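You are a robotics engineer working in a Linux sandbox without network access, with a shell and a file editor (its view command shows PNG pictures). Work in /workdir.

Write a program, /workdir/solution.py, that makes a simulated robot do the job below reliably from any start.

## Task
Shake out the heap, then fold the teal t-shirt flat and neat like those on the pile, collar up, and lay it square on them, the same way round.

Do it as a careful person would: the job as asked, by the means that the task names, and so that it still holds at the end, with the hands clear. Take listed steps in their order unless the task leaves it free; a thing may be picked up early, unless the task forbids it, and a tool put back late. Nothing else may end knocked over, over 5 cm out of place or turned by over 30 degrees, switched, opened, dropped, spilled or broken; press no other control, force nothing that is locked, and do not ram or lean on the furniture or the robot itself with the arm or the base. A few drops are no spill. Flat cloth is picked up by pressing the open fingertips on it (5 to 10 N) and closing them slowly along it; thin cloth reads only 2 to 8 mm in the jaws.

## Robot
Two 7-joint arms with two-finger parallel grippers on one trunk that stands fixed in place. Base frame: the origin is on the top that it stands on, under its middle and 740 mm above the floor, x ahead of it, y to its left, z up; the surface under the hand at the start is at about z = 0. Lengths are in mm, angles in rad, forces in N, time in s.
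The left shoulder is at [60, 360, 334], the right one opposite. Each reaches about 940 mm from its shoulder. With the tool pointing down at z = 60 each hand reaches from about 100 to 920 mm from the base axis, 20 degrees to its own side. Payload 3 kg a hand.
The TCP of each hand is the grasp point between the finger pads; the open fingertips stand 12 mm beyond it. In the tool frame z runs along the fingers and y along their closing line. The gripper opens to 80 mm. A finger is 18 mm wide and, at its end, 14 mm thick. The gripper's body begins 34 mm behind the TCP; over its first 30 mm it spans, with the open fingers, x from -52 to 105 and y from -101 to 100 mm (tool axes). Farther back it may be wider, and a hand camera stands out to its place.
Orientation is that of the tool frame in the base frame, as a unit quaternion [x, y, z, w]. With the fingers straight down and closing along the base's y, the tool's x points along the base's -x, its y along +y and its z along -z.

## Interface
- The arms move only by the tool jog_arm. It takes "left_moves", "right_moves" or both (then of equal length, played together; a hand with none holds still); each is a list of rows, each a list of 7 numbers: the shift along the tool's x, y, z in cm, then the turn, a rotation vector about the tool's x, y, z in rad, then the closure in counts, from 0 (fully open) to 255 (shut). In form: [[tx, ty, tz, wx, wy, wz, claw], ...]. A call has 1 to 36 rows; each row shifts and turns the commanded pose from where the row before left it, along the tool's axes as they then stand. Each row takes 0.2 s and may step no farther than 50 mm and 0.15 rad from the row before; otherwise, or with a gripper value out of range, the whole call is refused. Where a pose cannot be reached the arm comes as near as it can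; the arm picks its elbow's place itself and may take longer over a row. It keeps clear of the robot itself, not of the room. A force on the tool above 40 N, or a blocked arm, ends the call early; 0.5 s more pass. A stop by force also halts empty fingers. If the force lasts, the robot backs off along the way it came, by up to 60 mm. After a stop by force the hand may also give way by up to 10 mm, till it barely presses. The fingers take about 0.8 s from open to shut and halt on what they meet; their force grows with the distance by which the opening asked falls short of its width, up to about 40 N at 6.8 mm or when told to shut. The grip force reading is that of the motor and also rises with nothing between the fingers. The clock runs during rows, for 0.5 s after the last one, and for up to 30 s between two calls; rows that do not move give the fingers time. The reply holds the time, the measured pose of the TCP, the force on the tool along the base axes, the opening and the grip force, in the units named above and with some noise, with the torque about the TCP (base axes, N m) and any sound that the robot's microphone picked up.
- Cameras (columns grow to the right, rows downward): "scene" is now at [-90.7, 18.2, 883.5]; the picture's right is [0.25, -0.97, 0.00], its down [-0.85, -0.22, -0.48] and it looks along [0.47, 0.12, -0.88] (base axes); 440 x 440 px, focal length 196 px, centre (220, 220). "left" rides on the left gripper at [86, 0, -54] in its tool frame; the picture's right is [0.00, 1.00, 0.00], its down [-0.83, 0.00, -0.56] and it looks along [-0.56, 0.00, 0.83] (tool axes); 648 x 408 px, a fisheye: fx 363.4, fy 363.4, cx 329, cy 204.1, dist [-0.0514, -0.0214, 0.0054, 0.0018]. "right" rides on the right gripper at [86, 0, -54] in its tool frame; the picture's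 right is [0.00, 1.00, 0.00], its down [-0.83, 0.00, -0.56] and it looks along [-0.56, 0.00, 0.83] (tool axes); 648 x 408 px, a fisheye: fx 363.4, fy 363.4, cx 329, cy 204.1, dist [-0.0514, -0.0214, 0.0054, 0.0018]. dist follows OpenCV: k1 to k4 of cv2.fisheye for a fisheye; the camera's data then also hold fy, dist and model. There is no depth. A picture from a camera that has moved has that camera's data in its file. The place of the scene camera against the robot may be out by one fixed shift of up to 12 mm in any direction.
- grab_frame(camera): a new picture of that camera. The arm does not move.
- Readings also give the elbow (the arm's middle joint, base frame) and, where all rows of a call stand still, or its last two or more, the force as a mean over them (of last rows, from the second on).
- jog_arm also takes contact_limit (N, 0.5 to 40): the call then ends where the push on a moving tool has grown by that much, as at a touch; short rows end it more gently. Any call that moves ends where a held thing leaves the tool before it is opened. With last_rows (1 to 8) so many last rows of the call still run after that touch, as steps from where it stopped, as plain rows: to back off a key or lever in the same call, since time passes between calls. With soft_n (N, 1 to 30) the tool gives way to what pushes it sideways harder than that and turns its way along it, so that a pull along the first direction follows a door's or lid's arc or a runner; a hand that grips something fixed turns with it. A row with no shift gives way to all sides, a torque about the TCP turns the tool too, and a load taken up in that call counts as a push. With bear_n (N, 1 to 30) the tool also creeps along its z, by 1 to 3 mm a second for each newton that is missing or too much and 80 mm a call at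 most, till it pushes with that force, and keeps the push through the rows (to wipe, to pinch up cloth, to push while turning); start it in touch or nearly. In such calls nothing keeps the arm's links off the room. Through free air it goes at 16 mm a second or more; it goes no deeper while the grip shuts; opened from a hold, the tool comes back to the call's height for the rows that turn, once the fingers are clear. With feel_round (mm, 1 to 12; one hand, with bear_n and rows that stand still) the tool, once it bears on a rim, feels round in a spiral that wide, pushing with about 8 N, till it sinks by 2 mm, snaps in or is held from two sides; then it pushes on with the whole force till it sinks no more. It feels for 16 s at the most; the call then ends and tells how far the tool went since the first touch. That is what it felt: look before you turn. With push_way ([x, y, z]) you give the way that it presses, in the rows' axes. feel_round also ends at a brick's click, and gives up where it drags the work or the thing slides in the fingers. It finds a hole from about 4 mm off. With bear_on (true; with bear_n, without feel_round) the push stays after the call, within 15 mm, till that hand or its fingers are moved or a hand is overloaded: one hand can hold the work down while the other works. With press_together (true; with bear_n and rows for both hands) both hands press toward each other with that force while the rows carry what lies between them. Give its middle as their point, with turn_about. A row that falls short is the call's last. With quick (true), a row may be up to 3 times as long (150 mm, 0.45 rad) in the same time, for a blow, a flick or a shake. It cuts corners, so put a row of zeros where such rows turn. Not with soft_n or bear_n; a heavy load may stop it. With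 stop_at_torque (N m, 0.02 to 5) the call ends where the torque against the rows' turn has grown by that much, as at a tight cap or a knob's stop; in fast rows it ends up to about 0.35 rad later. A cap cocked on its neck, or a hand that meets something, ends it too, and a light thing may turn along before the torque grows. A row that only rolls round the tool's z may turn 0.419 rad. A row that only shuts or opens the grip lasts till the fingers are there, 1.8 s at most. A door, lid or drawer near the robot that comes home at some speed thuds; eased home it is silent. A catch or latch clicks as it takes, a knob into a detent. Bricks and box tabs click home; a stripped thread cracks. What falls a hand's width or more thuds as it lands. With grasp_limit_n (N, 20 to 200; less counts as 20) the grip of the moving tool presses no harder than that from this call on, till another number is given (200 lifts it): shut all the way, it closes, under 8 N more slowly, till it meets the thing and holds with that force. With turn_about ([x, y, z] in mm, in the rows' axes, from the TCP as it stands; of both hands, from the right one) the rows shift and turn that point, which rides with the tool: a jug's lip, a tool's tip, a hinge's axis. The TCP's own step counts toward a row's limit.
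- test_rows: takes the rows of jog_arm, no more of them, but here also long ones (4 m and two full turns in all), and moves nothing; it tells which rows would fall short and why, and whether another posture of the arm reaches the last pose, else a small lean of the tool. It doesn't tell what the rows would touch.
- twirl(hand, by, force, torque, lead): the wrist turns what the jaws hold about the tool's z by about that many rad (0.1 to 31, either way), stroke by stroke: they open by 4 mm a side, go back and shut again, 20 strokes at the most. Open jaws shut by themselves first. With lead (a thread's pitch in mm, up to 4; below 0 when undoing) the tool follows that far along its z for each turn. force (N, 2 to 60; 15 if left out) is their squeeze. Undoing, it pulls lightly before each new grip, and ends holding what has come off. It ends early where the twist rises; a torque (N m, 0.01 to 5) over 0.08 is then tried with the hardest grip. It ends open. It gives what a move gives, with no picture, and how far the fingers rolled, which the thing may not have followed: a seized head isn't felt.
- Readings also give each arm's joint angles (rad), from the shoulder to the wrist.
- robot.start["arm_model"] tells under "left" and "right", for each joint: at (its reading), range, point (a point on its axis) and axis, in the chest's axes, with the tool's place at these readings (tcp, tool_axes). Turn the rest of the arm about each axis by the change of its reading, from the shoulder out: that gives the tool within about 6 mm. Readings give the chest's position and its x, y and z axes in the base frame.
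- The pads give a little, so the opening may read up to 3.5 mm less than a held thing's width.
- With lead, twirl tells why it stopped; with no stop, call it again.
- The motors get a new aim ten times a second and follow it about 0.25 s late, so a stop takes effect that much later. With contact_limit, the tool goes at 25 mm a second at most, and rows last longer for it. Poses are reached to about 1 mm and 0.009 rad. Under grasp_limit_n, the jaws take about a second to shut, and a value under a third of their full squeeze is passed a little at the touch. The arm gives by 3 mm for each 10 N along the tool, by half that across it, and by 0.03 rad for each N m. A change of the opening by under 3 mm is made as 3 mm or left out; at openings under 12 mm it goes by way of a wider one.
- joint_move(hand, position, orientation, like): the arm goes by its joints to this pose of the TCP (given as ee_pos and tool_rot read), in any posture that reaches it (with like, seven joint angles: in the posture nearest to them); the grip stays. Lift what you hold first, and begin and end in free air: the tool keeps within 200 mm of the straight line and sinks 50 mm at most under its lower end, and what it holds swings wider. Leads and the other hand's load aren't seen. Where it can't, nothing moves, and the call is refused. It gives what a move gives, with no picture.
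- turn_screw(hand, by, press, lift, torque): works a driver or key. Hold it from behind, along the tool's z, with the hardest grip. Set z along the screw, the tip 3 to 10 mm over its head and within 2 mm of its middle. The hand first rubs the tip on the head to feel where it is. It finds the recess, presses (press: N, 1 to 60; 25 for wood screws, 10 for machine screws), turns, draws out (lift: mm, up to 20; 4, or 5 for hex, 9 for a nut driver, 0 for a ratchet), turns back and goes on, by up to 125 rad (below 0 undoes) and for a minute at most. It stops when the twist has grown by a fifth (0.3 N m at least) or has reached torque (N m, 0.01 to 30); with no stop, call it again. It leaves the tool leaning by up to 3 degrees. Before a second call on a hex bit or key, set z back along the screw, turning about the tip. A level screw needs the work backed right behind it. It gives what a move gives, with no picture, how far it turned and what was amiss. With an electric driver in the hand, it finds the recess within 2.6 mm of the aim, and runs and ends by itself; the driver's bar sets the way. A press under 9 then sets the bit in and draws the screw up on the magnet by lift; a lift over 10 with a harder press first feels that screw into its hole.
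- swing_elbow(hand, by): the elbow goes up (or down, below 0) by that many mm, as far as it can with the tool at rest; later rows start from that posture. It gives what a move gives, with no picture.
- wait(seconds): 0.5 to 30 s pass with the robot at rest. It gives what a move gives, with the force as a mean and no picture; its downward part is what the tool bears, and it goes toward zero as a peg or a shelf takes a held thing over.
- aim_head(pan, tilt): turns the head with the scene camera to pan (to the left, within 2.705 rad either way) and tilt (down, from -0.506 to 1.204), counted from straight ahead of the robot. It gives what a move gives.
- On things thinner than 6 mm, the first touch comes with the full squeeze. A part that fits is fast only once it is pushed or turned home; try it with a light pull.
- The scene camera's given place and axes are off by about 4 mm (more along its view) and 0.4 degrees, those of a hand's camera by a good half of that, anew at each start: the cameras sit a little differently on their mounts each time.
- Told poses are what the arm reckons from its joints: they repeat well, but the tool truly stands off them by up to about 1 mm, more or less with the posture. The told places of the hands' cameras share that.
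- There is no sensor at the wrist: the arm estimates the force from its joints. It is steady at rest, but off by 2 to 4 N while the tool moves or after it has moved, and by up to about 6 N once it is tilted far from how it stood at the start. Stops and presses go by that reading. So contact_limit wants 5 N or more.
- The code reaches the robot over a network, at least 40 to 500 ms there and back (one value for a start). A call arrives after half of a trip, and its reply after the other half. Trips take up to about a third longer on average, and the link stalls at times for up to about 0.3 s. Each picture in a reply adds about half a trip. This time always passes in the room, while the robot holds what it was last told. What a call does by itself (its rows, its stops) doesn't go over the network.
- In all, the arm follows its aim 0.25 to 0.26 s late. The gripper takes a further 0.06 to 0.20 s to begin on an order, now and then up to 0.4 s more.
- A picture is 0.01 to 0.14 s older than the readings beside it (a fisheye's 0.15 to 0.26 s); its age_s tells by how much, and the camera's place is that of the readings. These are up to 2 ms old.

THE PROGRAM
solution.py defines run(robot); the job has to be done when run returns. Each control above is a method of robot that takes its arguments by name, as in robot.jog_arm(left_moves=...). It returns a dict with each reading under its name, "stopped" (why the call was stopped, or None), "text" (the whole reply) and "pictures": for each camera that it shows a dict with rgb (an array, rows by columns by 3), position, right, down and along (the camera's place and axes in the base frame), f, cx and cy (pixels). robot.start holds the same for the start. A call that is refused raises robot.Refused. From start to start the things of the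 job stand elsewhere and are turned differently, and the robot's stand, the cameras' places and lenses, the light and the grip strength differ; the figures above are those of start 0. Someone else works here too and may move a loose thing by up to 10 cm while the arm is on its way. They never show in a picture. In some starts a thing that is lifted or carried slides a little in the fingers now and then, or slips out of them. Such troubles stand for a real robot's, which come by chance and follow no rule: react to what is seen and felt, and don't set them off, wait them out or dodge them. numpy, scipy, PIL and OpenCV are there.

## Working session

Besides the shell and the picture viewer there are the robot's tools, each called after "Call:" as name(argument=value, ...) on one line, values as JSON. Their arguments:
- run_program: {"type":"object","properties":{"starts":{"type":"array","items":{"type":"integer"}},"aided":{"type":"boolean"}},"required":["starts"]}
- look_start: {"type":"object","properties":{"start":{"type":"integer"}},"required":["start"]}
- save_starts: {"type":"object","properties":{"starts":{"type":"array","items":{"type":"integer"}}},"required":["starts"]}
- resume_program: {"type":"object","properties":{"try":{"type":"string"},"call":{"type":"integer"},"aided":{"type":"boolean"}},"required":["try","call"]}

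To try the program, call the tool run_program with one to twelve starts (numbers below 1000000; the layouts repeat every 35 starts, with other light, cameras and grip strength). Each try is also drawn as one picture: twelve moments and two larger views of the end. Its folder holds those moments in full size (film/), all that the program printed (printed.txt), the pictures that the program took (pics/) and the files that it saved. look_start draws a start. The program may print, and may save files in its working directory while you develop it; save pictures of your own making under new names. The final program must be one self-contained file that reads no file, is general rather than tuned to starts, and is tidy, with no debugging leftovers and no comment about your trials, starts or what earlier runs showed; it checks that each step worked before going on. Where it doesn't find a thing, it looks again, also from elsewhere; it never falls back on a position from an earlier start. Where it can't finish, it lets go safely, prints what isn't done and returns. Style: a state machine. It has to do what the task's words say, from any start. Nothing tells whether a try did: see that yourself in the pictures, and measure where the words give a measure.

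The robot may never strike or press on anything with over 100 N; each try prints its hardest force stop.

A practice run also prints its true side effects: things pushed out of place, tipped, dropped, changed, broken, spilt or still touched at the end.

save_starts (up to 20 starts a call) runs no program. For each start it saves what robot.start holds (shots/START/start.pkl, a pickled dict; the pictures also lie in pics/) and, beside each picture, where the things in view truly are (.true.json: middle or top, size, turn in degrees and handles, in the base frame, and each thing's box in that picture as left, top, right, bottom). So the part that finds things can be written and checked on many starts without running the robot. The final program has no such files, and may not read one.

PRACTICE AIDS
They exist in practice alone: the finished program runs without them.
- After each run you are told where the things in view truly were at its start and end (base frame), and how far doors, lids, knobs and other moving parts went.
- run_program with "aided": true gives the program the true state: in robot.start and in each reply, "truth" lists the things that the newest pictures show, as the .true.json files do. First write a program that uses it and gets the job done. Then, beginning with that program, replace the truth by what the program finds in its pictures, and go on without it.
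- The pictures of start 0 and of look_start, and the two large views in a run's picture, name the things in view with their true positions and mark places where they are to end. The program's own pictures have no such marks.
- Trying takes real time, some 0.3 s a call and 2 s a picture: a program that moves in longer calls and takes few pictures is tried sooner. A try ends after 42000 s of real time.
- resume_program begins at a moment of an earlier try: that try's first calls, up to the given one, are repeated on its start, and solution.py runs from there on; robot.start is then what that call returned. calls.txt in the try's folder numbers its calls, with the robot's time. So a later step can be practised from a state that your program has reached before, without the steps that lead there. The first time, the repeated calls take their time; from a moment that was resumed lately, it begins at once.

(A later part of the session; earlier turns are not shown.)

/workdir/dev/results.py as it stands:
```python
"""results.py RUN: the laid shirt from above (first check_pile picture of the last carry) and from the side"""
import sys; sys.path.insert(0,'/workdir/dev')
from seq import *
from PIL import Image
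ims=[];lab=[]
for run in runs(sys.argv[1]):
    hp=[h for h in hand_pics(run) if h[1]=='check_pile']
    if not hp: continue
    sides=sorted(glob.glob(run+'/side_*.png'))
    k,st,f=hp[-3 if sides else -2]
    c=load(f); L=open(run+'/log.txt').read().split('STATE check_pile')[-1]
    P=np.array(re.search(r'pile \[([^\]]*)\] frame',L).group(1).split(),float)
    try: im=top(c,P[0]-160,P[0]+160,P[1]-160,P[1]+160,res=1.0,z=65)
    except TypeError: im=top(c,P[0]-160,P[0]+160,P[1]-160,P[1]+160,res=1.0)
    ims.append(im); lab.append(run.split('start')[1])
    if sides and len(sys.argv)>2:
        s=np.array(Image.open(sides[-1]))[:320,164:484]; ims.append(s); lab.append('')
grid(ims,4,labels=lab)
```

```bash
cd /workdir && cat src/b_vision.py && cat src/e_strokes.py
```

```text
# ---------------------------------------------------------------- pictures

def project(camera, points):
    """Pixels of points in space; far outside the picture for those that it cannot show."""
    offset = points - np.asarray(camera["position"])
    x, y, z = (offset @ np.asarray(camera[axis]) for axis in ("right", "down", "along"))
    radius = np.hypot(x, y) + 1e-9
    angle = np.arctan2(radius, z)
    if camera.get("model") == "fisheye":
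        scale = angle * (1 + sum(k * angle ** (2 * i + 2) for i, k in enumerate(camera["dist"]))) / radius
    else:
        scale = 1 / np.maximum(z, 1e-6)
    pixels = np.stack([camera["cx"] + camera["f"] * scale * x,
                       camera["cy"] + camera.get("fy", camera["f"]) * scale * y], -1)
    return np.where((angle < 1.1)[..., None], pixels, -1e4)


def in_view(camera, pixels):
    """Which pixels lie in the picture and, for a hand's camera, clear of its open fingers."""
    rows, columns = np.shape(camera["rgb"])[:2]
    inside = ((pixels >= 1) & (pixels <= (columns - 2, rows - 2))).all(-1)
    if camera.get("model") != "fisheye":
        return inside
    x, y = np.moveaxis((pixels - (camera["cx"], camera["cy"])) / camera["f"], -1, 0)
    return inside & ~((y > 0.21) & (abs(x) > 0.3))


class Plan:
    """Pictures redrawn as seen from straight above; columns run along x, rows along y."""

    def __init__(self, cameras, centre, reach, height=0.0, step=2.0):
        self.step = step
        self.origin = np.asarray(centre, float) - reach
        ticks = np.arange(0, 2 * reach, step)
        self.points = self.origin + np.stack(np.meshgrid(ticks, ticks), -1)
        self.rgb = np.zeros(self.points.shape[:2] + (3,), np.float32)
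        self.seen = np.zeros(self.points.shape[:2], bool)
        for camera in cameras:
            pixels = project(camera, np.insert(self.points, 2, height, -1)).astype(np.float32)
            fresh = in_view(camera, pixels) & ~self.seen
            self.rgb[fresh] = cv2.remap(np.asarray(camera["rgb"], np.float32), pixels, None, cv2.INTER_LINEAR)[fresh]
            self.seen |= fresh
        self.rgb = cv2.GaussianBlur(self.rgb, (0, 0), 0.8)
        red, green, blue = self.rgb.transpose(2, 0, 1)
        self.teal = self.opened((green - red > 0.15 * (green + red) + 2) & (blue > 0.6 * green), 5)

    def disc(self, size):
        size = 2 * int(size / self.step / 2) + 1
        return cv2.getStructuringElement(cv2.MORPH_ELLIPSE, (size, size))

    def opened(self, mask, size):
        return cv2.morphologyEx(mask.astype(np.uint8), cv2.MORPH_OPEN, self.disc(size)) > 0

    def grown(self, mask, by):
        return cv2.dilate(mask.astype(np.uint8), self.disc(2 * by)) > 0

    def area(self, mask):
        return mask.sum() * self.step ** 2

    def blobs(self, mask, least):
        """The connected parts of a mask with at least this area, largest first."""
        _, labels, stats, _ = cv2.connectedComponentsWithStats(mask.astype(np.uint8))
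        sizes = stats[1:, cv2.CC_STAT_AREA] * self.step ** 2
        return [labels == i + 1 for i in np.argsort(-sizes) if sizes[i] >= least]

    def outline(self, mask):
        contours, _ = cv2.findContours(mask.astype(np.uint8), cv2.RETR_EXTERNAL, cv2.CHAIN_APPROX_NONE)
        return self.origin + self.step * max(contours, key=len)[:, 0]

    def inside(self, polygon):
        corners = np.round((polygon - self.origin) / self.step).astype(np.int32)
        return cv2.fillPoly(np.zeros(self.seen.shape, np.uint8), [corners], 1) > 0

    def hull(self, mask):
        return self.inside(cv2.convexHull(self.points[mask].astype(np.float32))[:, 0])

    def print_on(self, mask):
        """The gears that are printed on the chest: whatever is not teal well inside a piece of cloth."""
        return self.opened(mask & ~self.teal & ~self.grown(~mask, 8), 9)

    def neck(self, pile):
        """The middle of the neck on top of a pile, in the pile's frame, found by the dark seam round it."""
        dark = np.minimum(cv2.morphologyEx(np.log(self.rgb[..., 1] + 8), cv2.MORPH_BLACKHAT, self.disc(9)), 0.1)
        across = np.arange(-54, 55, 4)
        tries = np.array(list(itertools.product(range(-130, -60), range(-40, 41), np.linspace(-0.2, 0.2, 5))))
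        frames = np.c_[to_world(pile, *tries.T[:2]), pile[2] + tries[:, 2]]
        seams = to_world(frames[:, None], NECKLINE[0] * (1 - abs(across / NECKLINE[1]) ** 2.3), across)
        return tries[np.argmax(self.sample(dark, seams).mean(-1)), :2]

    def sample(self, image, points):
        index = np.clip(np.round((points - self.origin) / self.step).astype(int), 0, len(image) - 1)
        return image[index[..., 1], index[..., 0]]


def find_room(plan, cloth, board):
    """For each point of the plan, how far it lies inside the free table top; below 0 outside it."""
    ring = plan.grown(cloth, 70) & ~plan.grown(cloth, 25) & ~board & plan.seen
    colour = np.log(cv2.GaussianBlur(plan.rgb, (0, 0), 1.0) + 8)
    top = np.median(colour[ring], 0)
    light = (colour - top).mean(-1)
    alike = plan.seen & (light > -0.55) & (norm(colour - top - light[..., None]) < 0.12 + 0.25 * norm(top - top.mean()))
    parts = plan.blobs(plan.opened(alike | plan.grown(plan.teal, 25) | board, 45), 150000)
    if not parts:
        raise Trouble("the table is not to be seen")
    bare = max(parts, key=lambda part: (part & ring).sum())
    for hole in plan.blobs(~bare, 0):
        if plan.area(hole) < 20000:
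            bare |= hole
    inner, outer = (cv2.distanceTransform(m.astype(np.uint8), cv2.DIST_L2, 5) for m in (bare, ~bare))
    return plan.step * (inner - outer)


def box(frame, length, width):
    return to_world(frame, np.array([1, 1, -1, -1]) * length / 2, np.array([1, -1, -1, 1]) * width / 2)


def fit_box(points, angle):
    """Frame, length and width of the rectangle that an outline follows, turned about like angle."""
    def misfit(frame):
        local = to_frame(frame, points)
        low, high = np.percentile(local, [4, 96], axis=0)
        return np.minimum(np.minimum(abs(local - low), abs(local - high)).min(-1), 8).mean()

    frame = min((np.array([0, 0, angle + turn]) for turn in np.radians(np.arange(-30, 30, 0.5))), key=misfit)
    local = to_frame(frame, points)
    low, high = np.percentile(local, [2, 98], axis=0)
    frame[:2] = to_world(frame, *(low + high) / 2)
    return frame, *(high - low)


class Cloth:
    """The shirt as one look shows it."""

    def __init__(self, plan, teal):
        self.plan = plan
        self.outline = plan.outline(teal)
        self.mask = plan.inside(self.outline)
        self.middle = plan.points[self.mask].mean(0)
        self.area = plan.area(self.mask)
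        self.print = plan.print_on(self.mask)
        self.print_shows = plan.area(self.print) > 1500

    def tip(self, reach):
        """The point of the outline where reach is greatest, and the way in which it points."""
        tip = self.outline[np.argmax(reach)]
        near = self.plan.points[self.mask & (norm(self.plan.points - tip) < 70)]
        return tip, unit(tip - near.mean(0))

    def find_hem(self):
        """The frame of the edge that looks most like the hem with its two sides, and its misfit."""
        corners = cv2.convexHull(self.outline.astype(np.float32))[:, 0]
        pairs = np.array([(p, q) for p, q in itertools.permutations(corners, 2) if abs(norm(p - q) - BODY_WIDTH) < 45])
        if not len(pairs):
            return None, np.inf
        frames = np.c_[pairs.mean(1), bearing(pairs[:, 0] - pairs[:, 1]) - np.pi / 2]
        misfits = self.hem_misfit(frames)
        if misfits.min() > 12:
            return None, np.inf
        frame = self.squared(frames[np.argmin(misfits)], {1: OPEN_SIDE, -1: OPEN_SIDE})
        return frame, min(misfits.min(), self.hem_misfit(frame[None])[0])

    def hem_misfit(self, frames):
        """How far the outline is, on average, from that of an open shirt's lower half at these frames."""
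        sides, half = np.arange(15, 190, 25), BODY_WIDTH / 2 - 2
        stations = to_world(frames[:, None], np.r_[np.zeros(13), sides, sides],
                            np.r_[np.linspace(-half, half, 13), 0 * sides + half, 0 * sides - half])
        edge = np.where(self.mask, *(cv2.distanceTransform(m.astype(np.uint8), cv2.DIST_L2, 5) for m in (self.mask, ~self.mask)))
        misfit = np.minimum(self.plan.sample(edge, stations) * self.plan.step, 40).mean(-1)
        along, across = (grid.ravel() for grid in np.meshgrid((40, 100, 160), (-120, -60, 0, 60, 120)))
        return misfit + 5 * (~self.plan.sample(self.mask, to_world(frames[:, None], along, across))).sum(-1)

    def side(self, frame, sign, along):
        """How far the cloth reaches out to one side of the frame at these places along it."""
        local = to_frame(frame, self.outline)
        return np.where(abs(local[:, 0] - np.asarray(along)[:, None]) < 3, sign * local[:, 1], -500).max(-1)

    def end(self, frame, sign, across):
        """Where the cloth ends (sign 1) or begins (-1) along the frame at these places across it."""
        local = to_frame(frame, self.outline)
        return sign * np.where(abs(local[:, 1] - np.asarray(across)[:, None]) < 3, sign * local[:, 0], -900).max(-1)

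    def squared(self, frame, sides):
        """The frame moved to the middle of the hem and aimed at the collar.

        sides names the edges to go by, as sign: (slope, half width at the hem).
        """
        along = np.arange(30, 210, 10)
        for _ in range(3):
            lines = [sign * (straight(along, self.side(frame, sign, along)) - line) for sign, line in sides.items()]
            slope, shift = np.clip(np.mean(lines, 0), (-0.15, -40), (0.15, 40))
            hem = np.clip(np.median(self.end(frame, -1, np.arange(-60, 61, 10))), -60, 60)
            frame = np.r_[to_world(frame, hem, shift), frame[2] + np.arctan(slope)]
        collar = self.collar(frame)
        whole = (abs(collar[0] - collar[1] - (0, COLLAR_WIDTH)) < 9).all()
        return frame + (0, 0, whole * collar[:, 1].mean() / BODY_LENGTH)

    def notch(self, among):
        """The depth of the deepest notch in a part of the outline, and the two tips beside it."""
        points = np.round(self.outline).astype(np.int32)
        corners = np.sort(cv2.convexHull(points, returnPoints=False)[:, 0])
        notches = [(0, self.outline[:2])]
        for first, last in zip(corners, np.r_[corners[1:], corners[0] + len(points)]):
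            stretch = np.arange(first, last + 1) % len(points)
            if among[stretch].all():
                tips = self.outline[stretch[[0, -1]]]
                depths = to_frame(np.r_[tips[0], bearing(tips[1] - tips[0])], self.outline[stretch])[:, 1]
                notches.append((abs(depths).max(), tips))
        return max(notches, key=lambda notch: notch[0])

    def collar(self, frame):
        """The two points where the collar stands out farthest, in the frame's terms."""
        local = to_frame(frame, self.outline)
        halves = (local[(sign * local[:, 1] > 15) & (sign * local[:, 1] < 85)] for sign in (1, -1))
        return np.array([half[np.argmax(half[:, 0])] if len(half) else (0, 0) for half in halves])


def straight(x, y):
    """Slope and offset of a line through points, heedless of a few stray ones."""
    first, second = np.triu_indices(len(x), 3)
    slope = np.median((y[second] - y[first]) / (x[second] - x[first]))
    return np.array([slope, np.median(y - slope * x)])


# ---------------------------------------------------------------- strokes with the cloth
# Each takes an array of frames and gives, for each hand that it needs, the way points for every frame.

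PRESS = 16       # height of the TCP when the fingertips just meet flat cloth
CLEAR = 110      # height at which a hand is clear of it
TAKEN_UP = 13    # by so much a crease comes out nearer than half way between pinch and landing
MOST_SLANT = 0.4  # the fingertips can take the board along its edge by this share of their push
TOE_IN = 0.17     # fingertips that turn inward keep the side folds of the hanging shirt shut
CUFF_SPAN = 420
PACKET_SIZE = (228, 180)
LAYING = ((-150, 214), (-36, 122), (69, 42), (89, 26), (109, 51), (109, 116))  # the hands' way along and above the pile
OPEN_SIDE = (0.0, BODY_WIDTH / 2)
FOLDED_SIDE = (0.022, 80)  # slope and half width at the hem: narrower there, as the lower half lies hidden


def flip_stroke(frames, start, end, closing, land, parts):
    """Pinch at start, carry the cloth over in an arch to end and leave it there."""
    start, end, closing = to_world(frames, *start), to_world(frames, *end), frames[:, 2] + closing
    half = (end - start) / 2
    arch = [(start + half * (1 - np.cos(t)), PRESS + (land - PRESS) * t / np.pi + 0.65 * norm(half) * np.sin(t), closing)
            for t in np.linspace(0, np.pi, parts + 1)]
    beyond = end + 18 * unit(half)
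    return stroke((start, CLEAR, closing), *arch, (beyond, land + 25, closing), (beyond, CLEAR, closing))


def brush_strokes(frames, sign):
    """Hold the far shoulder down and sweep outward over a sleeve, just above flat cloth."""
    held, start, end = (to_world(frames, along, sign * out) for along, out in ((350, -100), (340, 70), (300, 245)))
    closing = frames[:, 2] + sign * 0.25
    return [stroke(*((held, height, frames[:, 2]) for height in (CLEAR, PRESS, PRESS, CLEAR))),
            stroke((start, CLEAR, closing), (start, PRESS + 3, closing), (end, PRESS + 1, closing), (end, CLEAR, closing))]


def side_strokes(frames, sign, corner, sleeve, wider=0, parts=3):
    """Fold one side in; corner and sleeve are (along, out to that side)."""
    strokes = []
    for (along, out), land in ((corner, 26), (sleeve, 32)):
        half_way = np.polyval(FOLDED_SIDE, along) + wider + TAKEN_UP
        strokes.append(flip_stroke(frames, (along, sign * out), (along, sign * (2 * half_way - out)), np.pi / 2, land, parts))
    return strokes


def side_turns(sign):
    return [(0, sign * np.pi / 4), (0, -sign * np.pi / 4)]


def half_strokes(frames, grips, crease, parts=4):
    """Fold the hem up about a crease; grips are (along, across)."""
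    return [flip_stroke(frames, (along, across), (2 * (crease - 8) - along, 1.06 * across), 0, 42, parts) for along, across in grips]


def lay_strokes(frames, grips, closing, lift, start, end):
    """Take two grips from where they are, let the cloth hang between them and lay it out.

    start and end are (along, height, half span) in the frames; the first grip ends on their right.
    """
    middle, line = np.mean(grips, 0), bearing(grips[0] - grips[1])
    turn = wrap(frames[:, 2] - np.pi / 2 - line)
    over = to_world(frames, start[0], 0)
    stops = [(middle + share * (over - middle), height, line + share * turn,
              (1 - share) * norm(grips[0] - grips[1]) / 2 + share * start[2], share * turn)
             for share, height in ((0.15, 0.4 * lift), (0.45, 0.85 * lift), (0.75, lift), (1, lift))]
    for share in (0, 0.33, 0.67, 1):
        along, height, span = np.add(start, share * np.subtract(end, start))
        stops.append((to_world(frames, along, 0), height, line + turn, span, turn))
    strokes = []
    for grip, angle, side in zip(grips, closing, (1, -1)):
        way = [(place + side * np.asarray(span)[..., None] * heading(across), height, angle + turned)
               for place, height, across, span, turned in stops]
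        place, _, last = way[-1]
        away = place + 20 * np.sign(end[0] - start[0]) * heading(frames[:, 2])
        strokes.append(stroke((grip, CLEAR, angle), (grip, PRESS, angle), *way, (away, 50, last), (place, CLEAR, last)))
    return strokes


def turn_over_strokes(frames, grips, closing):
    """Hang the shirt from the left and right corner of its hem and lay it on its other face."""
    span = min(norm(grips[0] - grips[1]) + 15, BODY_WIDTH - 18) / 2
    return lay_strokes(frames, grips, [closing] * 2, 480, (BODY_LENGTH + 20, 440, span), (14, 22, span))


def hem_turns():
    return [(0, -np.pi / 4, np.pi / 2), (0, np.pi / 4, np.pi / 2)]


def carry_strokes(packets, piles, width=PACKET_SIZE[1]):
    """Hang the folded shirt from the corners of its fold and lay it on the pile, collar first.

    A packet's frame starts in the middle of its fold and points to its collar.
    """
    packets, piles = np.broadcast_arrays(packets, piles)
    lifted = np.c_[to_world(packets, 170, 0), packets[:, 2]]
    over = np.c_[to_world(piles, LAYING[0][0], 0), packets[:, 2] + wrap(piles[:, 2] - packets[:, 2])]
    piles = np.c_[piles[:, :2], over[:, 2]]
    stops = [(packets, 10, CLEAR), (packets, 10, PRESS + 7), (packets, 60, 150),
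             *((lifted + share * (over - lifted), 0, PILE_TOP + PILE_SIZE[0] + 50) for share in (0, 0.33, 0.67, 1)),
             *((piles, along, PILE_TOP + height) for along, height in LAYING)]
    strokes = []
    for sign in (1, -1):
        path = stroke(*((to_world(frames, along, sign * (width / 2 - 18)), height, frames[:, 2]) for frames, along, height in stops))
        path[:, 2:, 4] = -sign * TOE_IN
        strokes.append(path)
    return strokes


def board_push(pile, goal, hands):
    """The score, the hand and the poses of the best way to slide the pile's board toward a frame.

    Both fingertips push against the edge that faces away from it, which also turns that edge
    into their line. The hand leans away from the pile.
    """
    quarters = round((bearing(goal - pile) - pile[2]) / (np.pi / 2))
    turn = (0, 0, quarters * np.pi / 2 + np.clip(goal[2] - pile[2], -0.15, 0.15))
    board = board_under(pile) + turn
    distance, aside = to_frame(pile + turn, goal[:2])
    slant = np.clip(aside / distance, -MOST_SLANT, MOST_SLANT)
    start = -BOARD_SIZE[quarters % 2] / 2 - 10
    end = start + distance
    stops = [(start - 25, 170), (start - 25, 30), (start - 25, 16.5), (end, 16.5), (end - 25, 26), (end - 40, 170)]
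    options = []
    for hand, half_turns in itertools.product(hands, range(-3, 4)):
        camera_ahead = half_turns % 2
        yaw, lean = board[2] + np.pi * half_turns, 0.55 if camera_ahead else -0.4
        poses = np.array([[*to_world(board, gone, slant * gone), height, yaw, lean, 0] for gone, height in stops])
        slack = arm_shape(hand, poses, lambda points: ENOUGH + points[..., 2])[1].min()
        options.append((min(slack, 15) + 2 - 4 * camera_ahead, hand, poses))
    return max(options, key=lambda option: option[0])
```

```bash
cd /workdir && cat src/c_model.py src/d_arms.py; cat dev/build.sh dev/mkexp.sh dev/exp_batch.py
```

```text
# ---------------------------------------------------------------- what the arms can do
# A pose is (x, y, z, yaw, lean, roll). With all angles 0 the fingers point down and close along y;
# lean tilts the tool about its closing line, camera upward, and roll tilts it across that line.

SHOULDER = {hand: np.array([60.0, 360.0 * SIDE[hand], 334.0]) for hand in HANDS}
UPPER_ARM, FOREARM, WRIST_OFFSET, WRIST_TO_TCP = 327, 393, 88, 207
WRIST_REACH = (212, 715)
NEAREST_PRESS = 250  # nearer to its shoulder than this, an arm is too stiff to press gently
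TWIST_RANGE = (-2.07, 3.64)
COLUMNS = ((0, 0, 450, 38), (60, 360, 334, 72), (60, -360, 334, 72))  # post and shoulders: x, y, top, radius
LEANS = (0.0, 0.2, 0.4, -0.17, -0.35)
HAND_BALLS = np.array([[0, 0, -145, 48], [0, 0, -95, 48], [0, 68, -66, 42], [0, -68, -66, 42],
                       [78, 0, -62, 36], [0, 0, -12, 28]], float)
BALL_RADII = np.r_[75, 72, 62, 58, 58, 56, 50, HAND_BALLS[:, 3]]
BALL_SWING = np.r_[0, 0, 30, 75, 115, 75, 0, np.zeros(len(HAND_BALLS))]
HAND_UNDERSIDE = np.array([[0, 100, -34], [0, -100, -34], [-45, 0, -34], [100, 0, -34], [0, 30, 10], [0, -30, 10]], float)
CAMERA_MOUNT = np.array([86, 0, -54.0])
ENOUGH = 40
ALIKE = (30, 30, 30, 0.2, 0.1, 0.1)  # poses that differ by less count as the same


def tool_axes(poses):
    """The tool's x, y and z in the base frame, as rows."""
    yaw, lean, roll = (np.asarray(poses, float)[..., i, None] for i in (3, 4, 5))
    ahead = np.concatenate([np.cos(yaw), np.sin(yaw), 0 * yaw], -1)
    across = np.concatenate([-np.sin(yaw), np.cos(yaw), 0 * yaw], -1)
    up = np.array([0, 0, 1.0])
    x, z = up * np.sin(lean) - ahead * np.cos(lean), -ahead * np.sin(lean) - up * np.cos(lean)
    return np.stack([x, across * np.cos(roll) + z * np.sin(roll), z * np.cos(roll) - across * np.sin(roll)], -2)


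def twist_of(hand, poses):
    """How far the last joint has the tool turned, counted toward the other arm."""
    return -SIDE[hand] * (poses[..., 3] - bearing(poses[..., :2] - SHOULDER[hand][:2]))


def arm_shape(hand, poses, obstacle):
    """Balls (x, y, z, radius) that cover the arm in these poses, and its slack to its limits in mm."""
    axes = tool_axes(poses)
    tcp, fingers, shoulder = poses[..., :3], axes[..., 2, :], SHOULDER[hand]
    flange = tcp - WRIST_TO_TCP * fingers
    out = flange - shoulder
    wrist = flange - WRIST_OFFSET * unit(out - (out * fingers).sum(-1, keepdims=True) * fingers)
    span = norm(wrist - shoulder)
    way = unit(wrist - shoulder)
    left = unit(np.cross([0, 0, 1.0], out))
    along = np.clip((span ** 2 + UPPER_ARM ** 2 - FOREARM ** 2) / (2 * span), -UPPER_ARM, UPPER_ARM)[..., None]
    elbow = shoulder + along * way + np.sqrt(UPPER_ARM ** 2 - along ** 2) * np.cross(way, left)
    bulge = -SIDE[hand] * left
    links = [shoulder + 0 * elbow, elbow, 0.67 * elbow + 0.33 * wrist, 0.33 * elbow + 0.67 * wrist + 40 * bulge,
             wrist, wrist + 72 * bulge, flange]
    centres = np.concatenate([np.stack(links, -2), tcp[..., None, :] + HAND_BALLS[:, :3] @ axes], -2)
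    # The forearm swings wide where the wrist is nearly straight and the hand tilted, or the elbow tightly bent.
    bend = (np.cross(unit(wrist - elbow), fingers) * left).sum(-1)
    swing = np.arctan2(abs((fingers * left).sum(-1)) + 0.02, bend - 0.03)
    radii = BALL_RADII + np.clip(np.maximum(swing - 0.2, (218 - span) / 10), 0, 1)[..., None] * BALL_SWING
    twist = twist_of(hand, poses)
    limits = [2 * (span - WRIST_REACH[0]), 2 * (WRIST_REACH[1] - span), 35 * (2.3 - swing),
              norm(tcp[..., :2] - shoulder[:2]) + np.maximum(tcp[..., 2] - 25, 0) - NEAREST_PRESS,
              200 * (twist - TWIST_RANGE[0]), 200 * (TWIST_RANGE[1] - twist),
              obstacle(tcp[..., None, :] + HAND_UNDERSIDE @ axes).min(-1)]
    for x, y, top, radius in COLUMNS:
        away = np.hypot(norm(centres[..., :2] - (x, y)), np.maximum(centres[..., 2] - top, 0)) - radii - radius
        limits.append(away[..., len(links) - 1 if (x, y) == tuple(shoulder[:2]) else 1:].min(-1))
    return np.concatenate([centres, radii[..., None]], -1), np.min(limits, 0)


def clearance(balls, others):
    here, there = balls[..., :3], others[..., :3]
    squares = (here ** 2).sum(-1)[..., :, None] + (there ** 2).sum(-1)[..., None, :] - 2 * here @ there.swapaxes(-1, -2)
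    return (np.sqrt(np.maximum(squares, 0)) - balls[..., :, None, 3] - others[..., None, :, 3]).min((-1, -2))


def stroke(*stops):
    """Way points of one grip, each given as (place, height, direction of the closing line).

    A way point's last number, at first 0, turns the fingertips to the left of that direction.
    """
    rows = [np.stack(np.broadcast_arrays(place[..., 0], place[..., 1], height, closing, 0), -1) for place, height, closing in stops]
    return np.stack(np.broadcast_arrays(*rows), -2)


def ways_to_hold(hand, path, turns, obstacle, held):
    """Each way of turning and leaning the hand along a stroke, as (poses, balls, slack, cost)."""
    # High up and far out, the fingers point outward to reach farther.
    out = path[..., :3] + (0, 0, WRIST_TO_TCP) - SHOULDER[hand]
    tilt = np.clip((norm(out) - 680) / 200, 0, 0.6) * np.clip((path[..., 2] - 120) / 150, 0, 1)
    # Near its shoulder, a hand that leaned back would straighten the wrist.
    far_out = np.clip((norm(out[..., :2]) - 380) / 100, 0, 1)
    for turn in turns:
        yaw = path[..., 3] + turn - np.pi / 2
        if held is None:
            twists = twist_of(hand, np.concatenate([path[..., :3], yaw[..., None]], -1))
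            off_middle = -SIDE[hand] * ((twists.max(-1) + twists.min(-1)) / 2 - np.mean(TWIST_RANGE))
            half_turns = [-np.floor(off_middle / np.pi) - more for more in (0, 1)]
        else:
            half_turns = [np.round((held[3] - yaw[..., 0]) / np.pi)]
        for half_turn, lean in itertools.product(half_turns, LEANS):
            turned = yaw + np.pi * half_turn[..., None]
            leans = lean + path[..., 4] * np.cos(turned - yaw) if path[..., 4].any() else np.maximum(lean, lean * far_out)
            tilts = leans[..., None] * (1, 0) - tilt[..., None] * heading(bearing(out) - turned)
            poses = np.concatenate([path[..., :3], turned[..., None], tilts], -1)
            balls, slack = arm_shape(hand, poses, obstacle)
            cost = 12 * abs(lean) + 25 * abs(turn) + abs(twist_of(hand, poses) - 0.5).mean(-1)
            cost -= 40 * np.minimum(leans + 0.5 * far_out, 0).min(-1)
            yield poses, balls, np.minimum(slack.min(-1), ENOUGH), cost


def best_hold(paths, obstacle, turns=None, hands=None, held=None, shunned=()):
    """The best hands, turns and leans for strokes that are played together, for many candidates.

    Gives a score for each candidate (about the least slack in mm) and each hand's poses, which
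    are NaN for a hand that takes no part. turns lists for each stroke by what angles its closing
    line may be changed; held gives the present poses of hands that already hold the cloth;
    shunned lists pinches that have failed, each as the hands' poses.
    """
    best = np.full(len(paths[0]), -np.inf)
    chosen = {hand: np.full(paths[0].shape[:-1] + (6,), np.nan) for hand in HANDS}
    for order in [hands] if hands else itertools.permutations(HANDS, len(paths)):
        options = [list(ways_to_hold(hand, path, free, obstacle, held[hand] if held else None))
                   for hand, path, free in zip(order, paths, turns or [[0]] * 2)]
        for choice in itertools.product(*options):
            poses, balls, slacks, costs = zip(*choice)
            cost = sum(costs)
            for pinch, (hand, way) in itertools.product(shunned, zip(order, poses)):
                cost = cost + 12 * (abs(way[:, 1] - pinch.get(hand, np.inf)) < ALIKE).all(-1)
            score = np.min(slacks, 0) - cost
            hopeful = np.flatnonzero(score > best)
            if len(order) == 2 and len(hopeful):
                apart = clearance(balls[0][hopeful], balls[1][hopeful]).min(-1)
                score[hopeful] = np.minimum(score[hopeful], apart - cost[hopeful])
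            better = score > best
            best[better] = score[better]
            for hand in HANDS:
                chosen[hand][better] = poses[order.index(hand)][better] if hand in order else np.nan
    return best, chosen


def search(room_for, arms_for, angles):
    """Frames on the table with their scores, best first: a coarse sweep, then tries round the best."""
    frames = np.array(list(itertools.product(np.arange(60, 780, 20), np.arange(-480, 480, 20), angles)))
    frames = frames[np.argsort(-room_for(frames))[:700]]
    scores = room_for(frames) + arms_for(frames)
    random = np.random.default_rng(0)
    for spread in (16, 8):
        best = np.repeat(frames[np.argsort(-scores)[:25]], 10, 0)
        tries = best + random.normal(0, (spread, spread, spread / 200), best.shape)
        frames, scores = np.r_[frames, tries], np.r_[scores, room_for(tries) + arms_for(tries)]
    order = np.argsort(-scores)
    return frames[order], scores[order]


# ---------------------------------------------------------------- moving the arms

PARKED = {hand: np.array([340, 540 * SIDE[hand], 380, 0.3 * SIDE[hand], 0, 0]) for hand in HANDS}
SHUT = 255
LEAST_GRIP = 0.7   # shut fingers that read no more than this are empty
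PRESS_DEPTH = 1.8  # aiming this far past the first touch presses with 5 to 8 N


def claw_for(opening):
    return round(SHUT * (1 - opening / 80))


def route(hand, start, goal, bulge):
    """Poses from start to goal in a sweep round the shoulder, bulging (outward, upward) half way."""
    ends = np.array([start, goal], float)
    offsets = ends[:, :2] - SHOULDER[hand][:2]
    ends[:, :2] = np.c_[norm(offsets), bearing(offsets)]
    share = np.linspace(0, 1, 13)[:, None]
    poses = ends[0] + share * (ends[1] - ends[0]) + 4 * share * (1 - share) * [bulge[0], 0, bulge[1], 0, 0, 0]
    poses[:, :2] = SHOULDER[hand][:2] + poses[:, :1] * heading(poses[:, 1])
    return poses


def padded(poses, before, after):
    return np.pad(poses, ((before, after), (0, 0)), "edge")


def raised(pose, by):
    return pose + np.multiply.outer(by, (0, 0, 1, 0, 0, 0))


def part(stops, start, end=None):
    return {hand: way[start:end] for hand, way in stops.items()}


class Arms:
    def __init__(self, robot, obstacle):
        self.robot, self.obstacle = robot, obstacle
        self.reading = robot.start
        self.pose = {hand: self.measured(hand) for hand in HANDS}
        self.claw = {hand: 0 for hand in HANDS}
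        self.last_pinch = {}

    def measured(self, hand):
        place = np.array(self.reading[hand + "_ee_pos"], float)
        x, y, _ = Rotation.from_quat(self.reading[hand + "_tool_rot"]).as_matrix().T
        about = bearing(place - SHOULDER[hand]) + SIDE[hand] * self.reading[hand + "_joint angles"][6]
        lean = np.arcsin(x[2])
        return np.r_[place, about + wrap(bearing(-x) - about), lean, np.arcsin(np.clip(-y[2] / np.cos(lean), -1, 1))]

    def holds(self, hand):
        return self.claw[hand] == SHUT and self.reading[hand + "_width"] > LEAST_GRIP

    def check_hold(self, hands):
        for hand in hands:
            if not self.holds(hand):
                raise Trouble(f"the {hand} hand has no cloth")

    def rows(self, hand, path, claws=None):
        """The rows that take a hand through these poses."""
        poses = np.vstack([self.pose[hand], path])
        axes = tool_axes(poses)
        shifts = np.einsum("nij,nj->ni", axes[:-1], np.diff(poses[:, :3], axis=0)) / 10
        turns = Rotation.from_matrix(axes[:-1] @ axes[1:].swapaxes(1, 2)).as_rotvec()
        closures = np.broadcast_to(self.claw[hand] if claws is None else claws, len(path))
        return [[*map(float, row), int(closure)] for row, closure in zip(np.c_[shifts, turns], closures)]

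    def rehearse(self, stops, leeway):
        """The hands that, as the robot itself tells, would fall short of these way points by more than a leeway."""
        text = self.robot.test_rows(**{hand + "_moves": self.rows(hand, way) for hand, way in stops.items()})["text"]
        misses = [max(float(shift), 200 * float(turn)) for shift, turn in re.findall(r"([\d.]+) mm and ([\d.]+) rad", text)]
        if "fall short" not in text or max(misses, default=np.inf) <= leeway:
            return []
        return [hand for hand in stops if f"{hand} hand would" in text] or list(stops)

    def play(self, paths, claws=None, **options):
        """Go through these poses, one a row, and check that the last is reached; with cloth in hand, roughly will do."""
        count = len(next(iter(paths.values())))
        moves = {hand: self.rows(hand, path, claws) for hand, path in paths.items()}
        for first in range(0, count, 36):
            last = min(first + 36, count) - 1
            self.reading = self.robot.jog_arm(**{hand + "_moves": moves[hand][first:last + 1] for hand in paths}, **options)
            stop, astray = self.reading["stopped"], False
            for hand, path in paths.items():
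                now = self.measured(hand)
                miss = max(norm(now[:3] - path[last][:3]), 200 * norm(wrap(now[3:] - path[last][3:])))
                self.claw[hand] = moves[hand][last][6]
                self.pose[hand] = now if stop or miss > 15 else np.r_[now[:3], path[last][3:]]
                astray |= miss > (60 if self.holds(hand) else 15)
            if stop:
                raise Jolt(stop) if "the tool" in stop else Trouble(stop)
            if astray:
                raise FellShort("a hand fell short of its way")

    def stand(self, hands, claws, **options):
        self.play({hand: np.tile(self.pose[hand], (len(claws), 1)) for hand in hands}, claws, **options)

    def move(self, stops, claw=None, step=46.0, rest=0):
        """Go through way points at a steady pace, both hands in time with each other."""
        ways = np.array([np.vstack([self.pose[hand], way]) for hand, way in stops.items()])
        legs = np.diff(ways, axis=1)
        rows = np.maximum(norm(legs[..., :3]) / step, abs(legs[..., 3:]).sum(-1) / 0.14).max(0)
        clock = np.r_[0, np.cumsum(rows + 1e-6)]
        ticks = np.linspace(0, clock[-1], int(np.ceil(clock[-1])) + 1)[1:]
        self.play({hand: padded(np.stack([np.interp(ticks, clock, column) for column in way.T], -1), 0, rest)
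                   for hand, way in zip(stops, ways)}, claw)

    def travel(self, goals, claw=None):
        """Bring empty hands to these poses by a way that keeps the arms clear of each other."""
        routes = {}
        for hand in HANDS:
            start = self.pose[hand]
            if hand not in goals:
                routes[hand] = [start[None]]
                continue
            routes[hand] = [route(hand, start, goals[hand], bulge) for bulge in ((0, 0), (0, 70), (70, 40), (0, 220))]
            routes[hand].append(np.r_[route(hand, start, PARKED[hand], (0, 70)), route(hand, PARKED[hand], goals[hand], (0, 70))])
        best, best_score = None, -np.inf
        for left, right in itertools.product(routes["left"], routes["right"]):
            for waits in ((0, 0), (len(right), 0), (0, len(left))):
                total = max(len(left) + waits[0], len(right) + waits[1])
                ways = {hand: padded(way, wait, total - wait - len(way)) for hand, way, wait in zip(HANDS, (left, right), waits)}
                (left_balls, left_slack), (right_balls, right_slack) = (arm_shape(h, ways[h], self.obstacle) for h in HANDS)
                slack = np.minimum(np.minimum(left_slack, right_slack), clearance(left_balls, right_balls))
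                slack -= np.minimum(np.linspace(slack[0], slack[-1], total), ENOUGH) - ENOUGH
                length = np.max([norm(np.diff(way[:, :3], axis=0)) for way in ways.values()], 0).sum()
                score = min(slack.min(), ENOUGH - 1) - length / 60
                if score > best_score:
                    best, best_score = ways, score
        self.move({hand: best[hand] for hand in goals}, claw)

    def go_upright(self, hand, pose):
        """Go to a pose by the joints, ending with the elbow above the line from shoulder to wrist."""
        inward = -SIDE[hand] * bearing(pose[:2] - SHOULDER[hand][:2])
        like = [inward, 0.0, 0.0, 2.6, -0.1, 0.3, -twist_of(hand, pose)]
        try:
            self.reading = self.robot.joint_move(hand=hand, position=pose[:3].tolist(), like=[float(q) for q in like],
                                                 orientation=Rotation.from_matrix(tool_axes(pose).T).as_quat().tolist())
        except self.robot.Refused:
            return
        self.pose[hand] = self.measured(hand)

    def straighten(self, hands):
        """The elbows wander sideways from move to move; set them upright again."""
        for hand in hands:
            if abs(self.reading[hand + "_joint angles"][2]) > 0.6:
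                self.go_upright(hand, self.pose[hand])

    def hover(self, stops):
        """Bring empty hands to their first way points; the last way to close quarters is made with upright elbows."""
        goals = {hand: stops[hand][0] if hand in stops else PARKED[hand] for hand in HANDS if not self.holds(hand)}
        if all((10 * abs(goal - self.pose[hand]) < ALIKE).all() for hand, goal in goals.items()):
            return
        gap = goals["left"][:2] - goals["right"][:2] if len(goals) == 2 else np.array([np.inf, 0])
        if norm(gap) > 220:
            self.travel(goals)
            return
        self.travel({hand: goals[hand] + np.r_[40 * SIDE[hand] * unit(gap), 0, 0, 0, 0] for hand in HANDS})
        for hand in HANDS:
            self.go_upright(hand, goals[hand])
        self.move({hand: [goals[hand]] for hand in HANDS})

    def jerk(self, hands, depth):
        """Shake what these hands hold, down and up again."""
        with contextlib.suppress(FellShort):
            self.play({hand: raised(self.pose[hand], -depth * np.array([1, 0, 1, 0, 1, 0, 0, 0])) for hand in hands}, quick=True)

    def pull_taut(self, force):
        """Draw the hands apart until the cloth between them pulls with this force."""
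        line = unit(self.pose["left"][:3] - self.pose["right"][:3])
        for _ in range(5):
            if np.subtract(self.reading["right_force"], self.reading["left_force"]) @ line / 2 < force:
                with contextlib.suppress(FellShort):
                    self.move({hand: [self.pose[hand] + np.r_[10 * SIDE[hand] * line, 0, 0, 0]] for hand in HANDS})

    def touch_down(self, stops, claw):
        """Come down toward the second way points, the last bit slowly, until each hand has touched."""
        with contextlib.suppress(Jolt):
            self.move({hand: raised(way[1], [4 + 6 * abs(way[1, 4])]) for hand, way in stops.items()}, claw, step=30.0)
        hands = list(stops)
        for _ in range(5):
            try:
                self.play({hand: raised(self.pose[hand], -0.3 * np.arange(1, 37)) for hand in hands}, contact_limit=6)
            except Jolt as touch:
                hands = [hand for hand in hands if f"{hand} hand" not in str(touch)]
            if not hands:
                return
        raise Trouble("the fingers found nothing to press on")

    def pinch(self, stops, opening, thickness=LEAST_GRIP):
        """Press the open fingertips on the cloth and close along it; once more if that gathers too little."""
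        claw, empty = claw_for(opening), stops
        self.last_pinch = {hand: way[1] for hand, way in stops.items()}
        self.hover(stops)
        for again in (False, True):
            if again:
                self.let_go({hand: raised(self.pose[hand], [15]) for hand in empty}, opening)
            self.touch_down(empty, claw)
            depths = (PRESS_DEPTH + 0.6 * again) * np.array([0.3, 0.7, 1, 1, 1, 1, 1, 1])
            try:
                self.play({hand: raised(self.pose[hand], -depths) for hand in empty}, np.pad(np.linspace(claw, SHUT, 4), (3, 1), "edge"))
            except Jolt:
                self.stand(empty, [SHUT] * 3)
            empty = {hand: way for hand, way in empty.items() if self.reading[hand + "_width"] <= thickness}
            if not empty:
                break
        self.check_hold(stops)

    def let_go(self, stops, opening=28):
        """Open the fingers a little and leave by these way points, as far as the arms can."""
        self.stand(stops, [claw_for(opening)])
        with contextlib.suppress(FellShort):
            self.move(stops, step=35.0)

    def release(self, hands):
        """Open these hands where they are and lift them clear."""
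        self.let_go({hand: raised(self.pose[hand], [max(200 - self.pose[hand][2], 0)]) for hand in hands}, 40)
#!/bin/bash
# build.sh [final]
cd /workdir
cat src/a_head.py src/b_vision.py src/c_model.py src/d_arms.py src/e_strokes.py src/f_job.py > solution.py
if [ "$1" != final ]; then python3 - <<'PY'
d=open('/workdir/dev/debug.py').read().replace('exec(open("/workdir/dev/exp.py").read())',open('/workdir/dev/exp.py').read())
open('/workdir/solution.py','a').write(d)
PY
fi
python3 -m py_compile solution.py && rm -rf __pycache__
#!/bin/bash
cd /workdir; cat dev/exp_common.py - > dev/exp.py; dev/build.sh
_fault = Job.fault_on_pile
def fault_on_pile(s):
    r = _fault(s); log("   fault", r)
    return r
Job.fault_on_pile = fault_on_pile
def stop(job, state, history):
    return job.arms.reading["time"] > 1100 and state.__name__ in ("pick_up", "turn_over", "regrip", "take_off") or job.counts["troubles"] > 9
```

```bash
cd /workdir && cat dev/debug.py dev/exp_common.py; python3 dev/results.py 038; python3 dev/skew.py 038; ls runs | tail -15
```

```text
# ================= development only
import os, time, traceback, json, pickle
LOG = open("log.txt", "w", buffering=1)
np.set_printoptions(precision=2, suppress=True, linewidth=200)
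def log(*a): print(*a, file=LOG)
START = int(os.environ.get("START") or os.getcwd().split("start")[-1].split("_")[0])
class Spy:
    def __init__(s, r): s.r = r; s.start = r.start; s.Refused = r.Refused; s.n = 0
    def __getattr__(s, name):
        f = getattr(s.r, name)
        def g(**kw):
            t = time.time(); r = f(**kw); s.n += 1
            if name == "jog_arm":
                hs = [h for h in HANDS if h + "_moves" in kw]
                extra = {k: r[k] for k in r if k not in s.start and "joints allow" not in k and k != "truth" and "mean force" not in k}
                log("   %d jog" % s.n, len(kw[hs[0] + "_moves"]), "real %.0f" % (time.time() - t), "t", r["time"], r["stopped"] or "",
                    *[(h[0], np.round(r[h + "_ee_pos"]).astype(int).tolist(), r[h + "_width"], np.round(r[h + "_force"]).astype(int).tolist(), "q", np.round(r[h + "_joint angles"], 1).tolist()) for h in hs], {k: v for k, v in extra.items() if "stop" not in k} or "")
            else:
                log("   %d" % s.n, name, kw if name != "test_rows" else r["text"][:600], *[{k: v for k, v in t.items() if k in ("own_corners", "top_z", "corners", "neck")} for t in r.get("truth", []) if t["name"] == "teal t-shirt" and name == "grab_frame" and kw["camera"] != "scene"])
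                for t in r.get("truth", []):
                    if t["name"].startswith("folded") and t["centre"][2] > 30 and name == "grab_frame": log("   truepile", t["centre"][:2], t["yaw"])
                if name == "swing_elbow": log("   elbow", r[kw["hand"] + "_elbow"], r[kw["hand"] + "_joint angles"], r["stopped"])
            return r
        return g
_best_hold = best_hold
def best_hold(paths, *a, **k):
    r = _best_hold(paths, *a, **k)
    if len(paths[0]) <= 3: log("   hold", r[0], {h: p[np.argmax(r[0])][min(1, p.shape[1] - 1)] for h, p in r[1].items() if not np.isnan(p[np.argmax(r[0])]).any()})
    return r
_search = search
def search(*a):
    t = time.process_time(); r = _search(*a); log("   search", r[0][0], r[1][0].round(1), "cpu %.1f" % (time.process_time() - t)); return r
_choose = Job.choose
def choose(s, paths, *a, **k):
    r = _choose(s, paths, *a, **k)
    if len(paths[0]) > 3: log("   chose", s.places[0][r[0]], s.places[1][r[0]].round(1), {h: p[1] for h, p in r[1].items()})
    return r
Job.choose = choose
def setup(job): return job.survey
def stop(job, state, history): return False
exec(open("/workdir/dev/exp.py").read())
def run(robot):
    job = Job(Spy(robot)); history = []
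    state = setup(job); t0 = time.time()
    for _ in range(MOST_STEPS):
        log("STATE", state.__name__, "call", job.robot.n, "t", job.arms.reading["time"], "real %.0f" % (time.time() - t0)); history.append(state.__name__)
        try:
            pickle.dump({k: v for k, v in job.__dict__.items() if k not in ("robot", "arms", "cloth", "last_check", "table", "room")}, open("job_%03d.pkl" % job.robot.n, "wb"))
            state = state()
        except (Trouble, robot.Refused, *UNREADABLE) as trouble:
            if isinstance(trouble, UNREADABLE): log(traceback.format_exc())
            log("TROUBLE", trouble); state = job.recover; history.append("!" + str(trouble)[:40])
        except Exception:
            log(traceback.format_exc()); history.append("CRASH"); break
        log("   pile", job.pile, "frame", job.frame, job.packet and np.round(job.packet[1:]))
        if state is None or stop(job, state, history): break
    print(" ".join(h for h in history if h not in ("assess", "check_sides", "check_packet", "take_far_tip", "shake", "survey", "check_pile", "recover", "bring_pile")))
_look = Job.look
def look(s, *a, **k):
    c = _look(s, *a, **k)
    if s.folded and s.last_check == s.check_sides:
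        f = c.squared(s.frame, {g: OPEN_SIDE for g in (1, -1) if g not in s.folded} or {1: FOLDED_SIDE, -1: FOLDED_SIDE})
        log("   sides", s.folded, [c.side(f, g, (30, 120, 210, 300, 370)).round().astype(int).tolist() for g in (1, -1)], "collar", c.collar(f).round().astype(int).tolist())
    if s.last_check == s.check_packet: log("   packet", np.round(fit_box(c.outline, s.frame[2])[1:]))
    return c
Job.look = look
_tip = Job.sleeve_tip
def sleeve_tip(s, sign):
    r = _tip(s, sign); log("   sleeve", r.round()); return r
Job.sleeve_tip = sleeve_tip
_lap = Job.look_at_pile
def look_at_pile(s, near, top):
    r = _lap(s, near, top)
    if r and top > PILE_TOP:
        o, g = (to_frame(s.pile, p) for p in r[1:]); log("   onpile", o.min(0).round(), o.max(0).round(), "print", (g - s.pile_print).round(), "neck", r[0].neck(s.pile))
    return r
Job.look_at_pile = look_at_pile
_ov = Job.overview
def overview(s):
    r = _ov(s)
    if s.pile is None: pickle.dump(r[0], open("overview.pkl", "wb"))
    return r
Job.overview = overview
def restore(job, run, call):
    d = f"/workdir/runs/{run}"
    job.__dict__.update(pickle.load(open(sorted(__import__("glob").glob(d + "/job_*.pkl"))[1], "rb")))
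    job.table = plan = Plan([pickle.load(open(d + "/overview.pkl", "rb"))], (400, 0), 800, 0.0, 5.0)
    heap = min(plan.blobs(plan.teal, 8000), key=lambda b: norm(plan.points[b].mean(0) - job.where))
    job.room = find_room(plan, heap, beside(board_under(job.pile), BOARD_SIZE, plan.points) < 20)
    job.__dict__.update(pickle.load(open(d + "/job_%03d.pkl" % call, "rb")))
    job.arms.reading = job.robot.wait(seconds=0.5); job.arms.pose = {h: job.arms.measured(h) for h in HANDS}
def side_view(s, sign, name):
    hand = "left" if sign > 0 else "right"
    with contextlib.suppress(Trouble):
        pose = np.r_[to_world(s.pile, 0, 230 * sign), 120, s.pile[2] - sign * np.pi / 2, -0.45, 0]
        s.arms.travel({hand: raised(pose, 150), OTHER[hand]: PARKED[OTHER[hand]]}, claw=0); s.arms.move({hand: [pose]})
        from PIL import Image
        Image.fromarray(np.asarray(s.robot.grab_frame(camera=hand)["pictures"][hand]["rgb"], np.uint8)).save(name)
        s.arms.move({hand: [raised(pose, 150)]})
_init = Arms.__init__
def init(s, robot, obstacle):
    if "left_ee_pos" not in robot.start: robot.start = robot.wait(seconds=0.5)
    _init(s, robot, obstacle)
Arms.__init__ = init
RUN = int((os.getcwd().split("/")[-1].split("_")[0] + "0").replace("mock", "")) // 10
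def stop(job, state, history): return state.__name__ == "recover"
38 152   collar   -4 fold    3 | neck    0 print   -4 along -102 ext  -97   93 | w 184 turn  0.90 grips  7.9  8.4 leans  0.00  0.00 pile 551 165
38 160   collar    5 fold    5 | neck   14 print    6 along  -96 ext  -97  100 | w 176 turn  0.85 grips  7.4  8.2 leans  0.00  0.00 pile 545 165
38 162   collar   11 fold    7 | neck   12 print    2 along -115 ext  -94  105 | w 189 turn  0.62 grips  6.7  7.2 leans  0.40 -0.17 pile 428 370
38 163   collar    1 fold    1 | neck   -8 print   -4 along -102 ext  -97   91 | w 170 turn  0.74 grips  7.9  7.2 leans  0.00  0.00 pile 548 198
38 164   collar    5 fold    5 | neck   -8 print    3 along  -98 ext  -96   94 | w 178 turn  0.31 grips  7.8  7.1 leans  0.40  0.00 pile 395 329
38 165   collar  -16 fold   -5 | neck  -10 print   -8 along -100 ext  -95  105 | w 184 turn  0.56 grips  7.4  6.3 leans  0.20 -0.35 pile 542 272
38 167   collar   -6 fold    4 | neck   -6 print    2 along  -96 ext  -98   95 | w 184 turn  0.28 grips  6.5  8.2 leans  0.40 -0.17 pile 629 309
38 168   collar   -7 fold   -3 | neck  -14 print  -19 along  -86 ext  -94   96 | w 173 turn  0.64 grips  7.0  7.0 leans  0.00 -0.17 pile 553 217
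38 169   collar   -5 fold    1 | neck   -7 print   -7 along  -85 ext  -96   98 | w 180 turn  0.41 grips  6.6  8.0 leans  0.00  0.00 pile 416 398
38 171   collar    1 fold   10 | neck  -14 print    4 along  -92 ext -102   94 | w 185 turn  0.09 grips  7.2  6.7 leans -0.17  0.00 pile 443 307
38 173   collar   -1 fold   -3 | neck  -20 print  -16 along  -99 ext -112   92 | w 188 turn  0.36 grips  6.5  7.3 leans  0.40  0.00 pile 430 388
38 173   collar   -0 fold    2 | neck  -28 print   -8 along  -80 ext  -98   92 | w 159 turn  0.24 grips  7.0  8.6 leans -0.17  0.00 pile 431 388
38 174   collar   10 fold    8 | neck    3 print    2 along -102 ext  -95   91 | w 171 turn  0.96 grips  8.0  8.0 leans  0.00  0.00 pile 527 185
mean [ -0.53   2.65  -6.54  -3.54 -96.35 -97.77  95.85 178.45   0.54   7.22   7.55   0.11  -0.07 495.32 283.89]
std [ 6.98  4.32 11.2   7.52  8.67  4.58  4.65  8.23  0.26  0.54  0.69  0.21  0.11 70.49 85.75]
corr with neck [ 0.47  0.45  1.    0.6  -0.66  0.45  0.46  0.32  0.66  0.26  0.13  0.2  -0.05  0.25 -0.46]
fit [ 0.75 -6.14] 10.053094814246966
037_start89
037_start91
037_start96
038_start152
038_start160
038_start162
038_start163
038_start164
038_start165
038_start167
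038_start168
038_start169
038_start171
038_start173
038_start174
```

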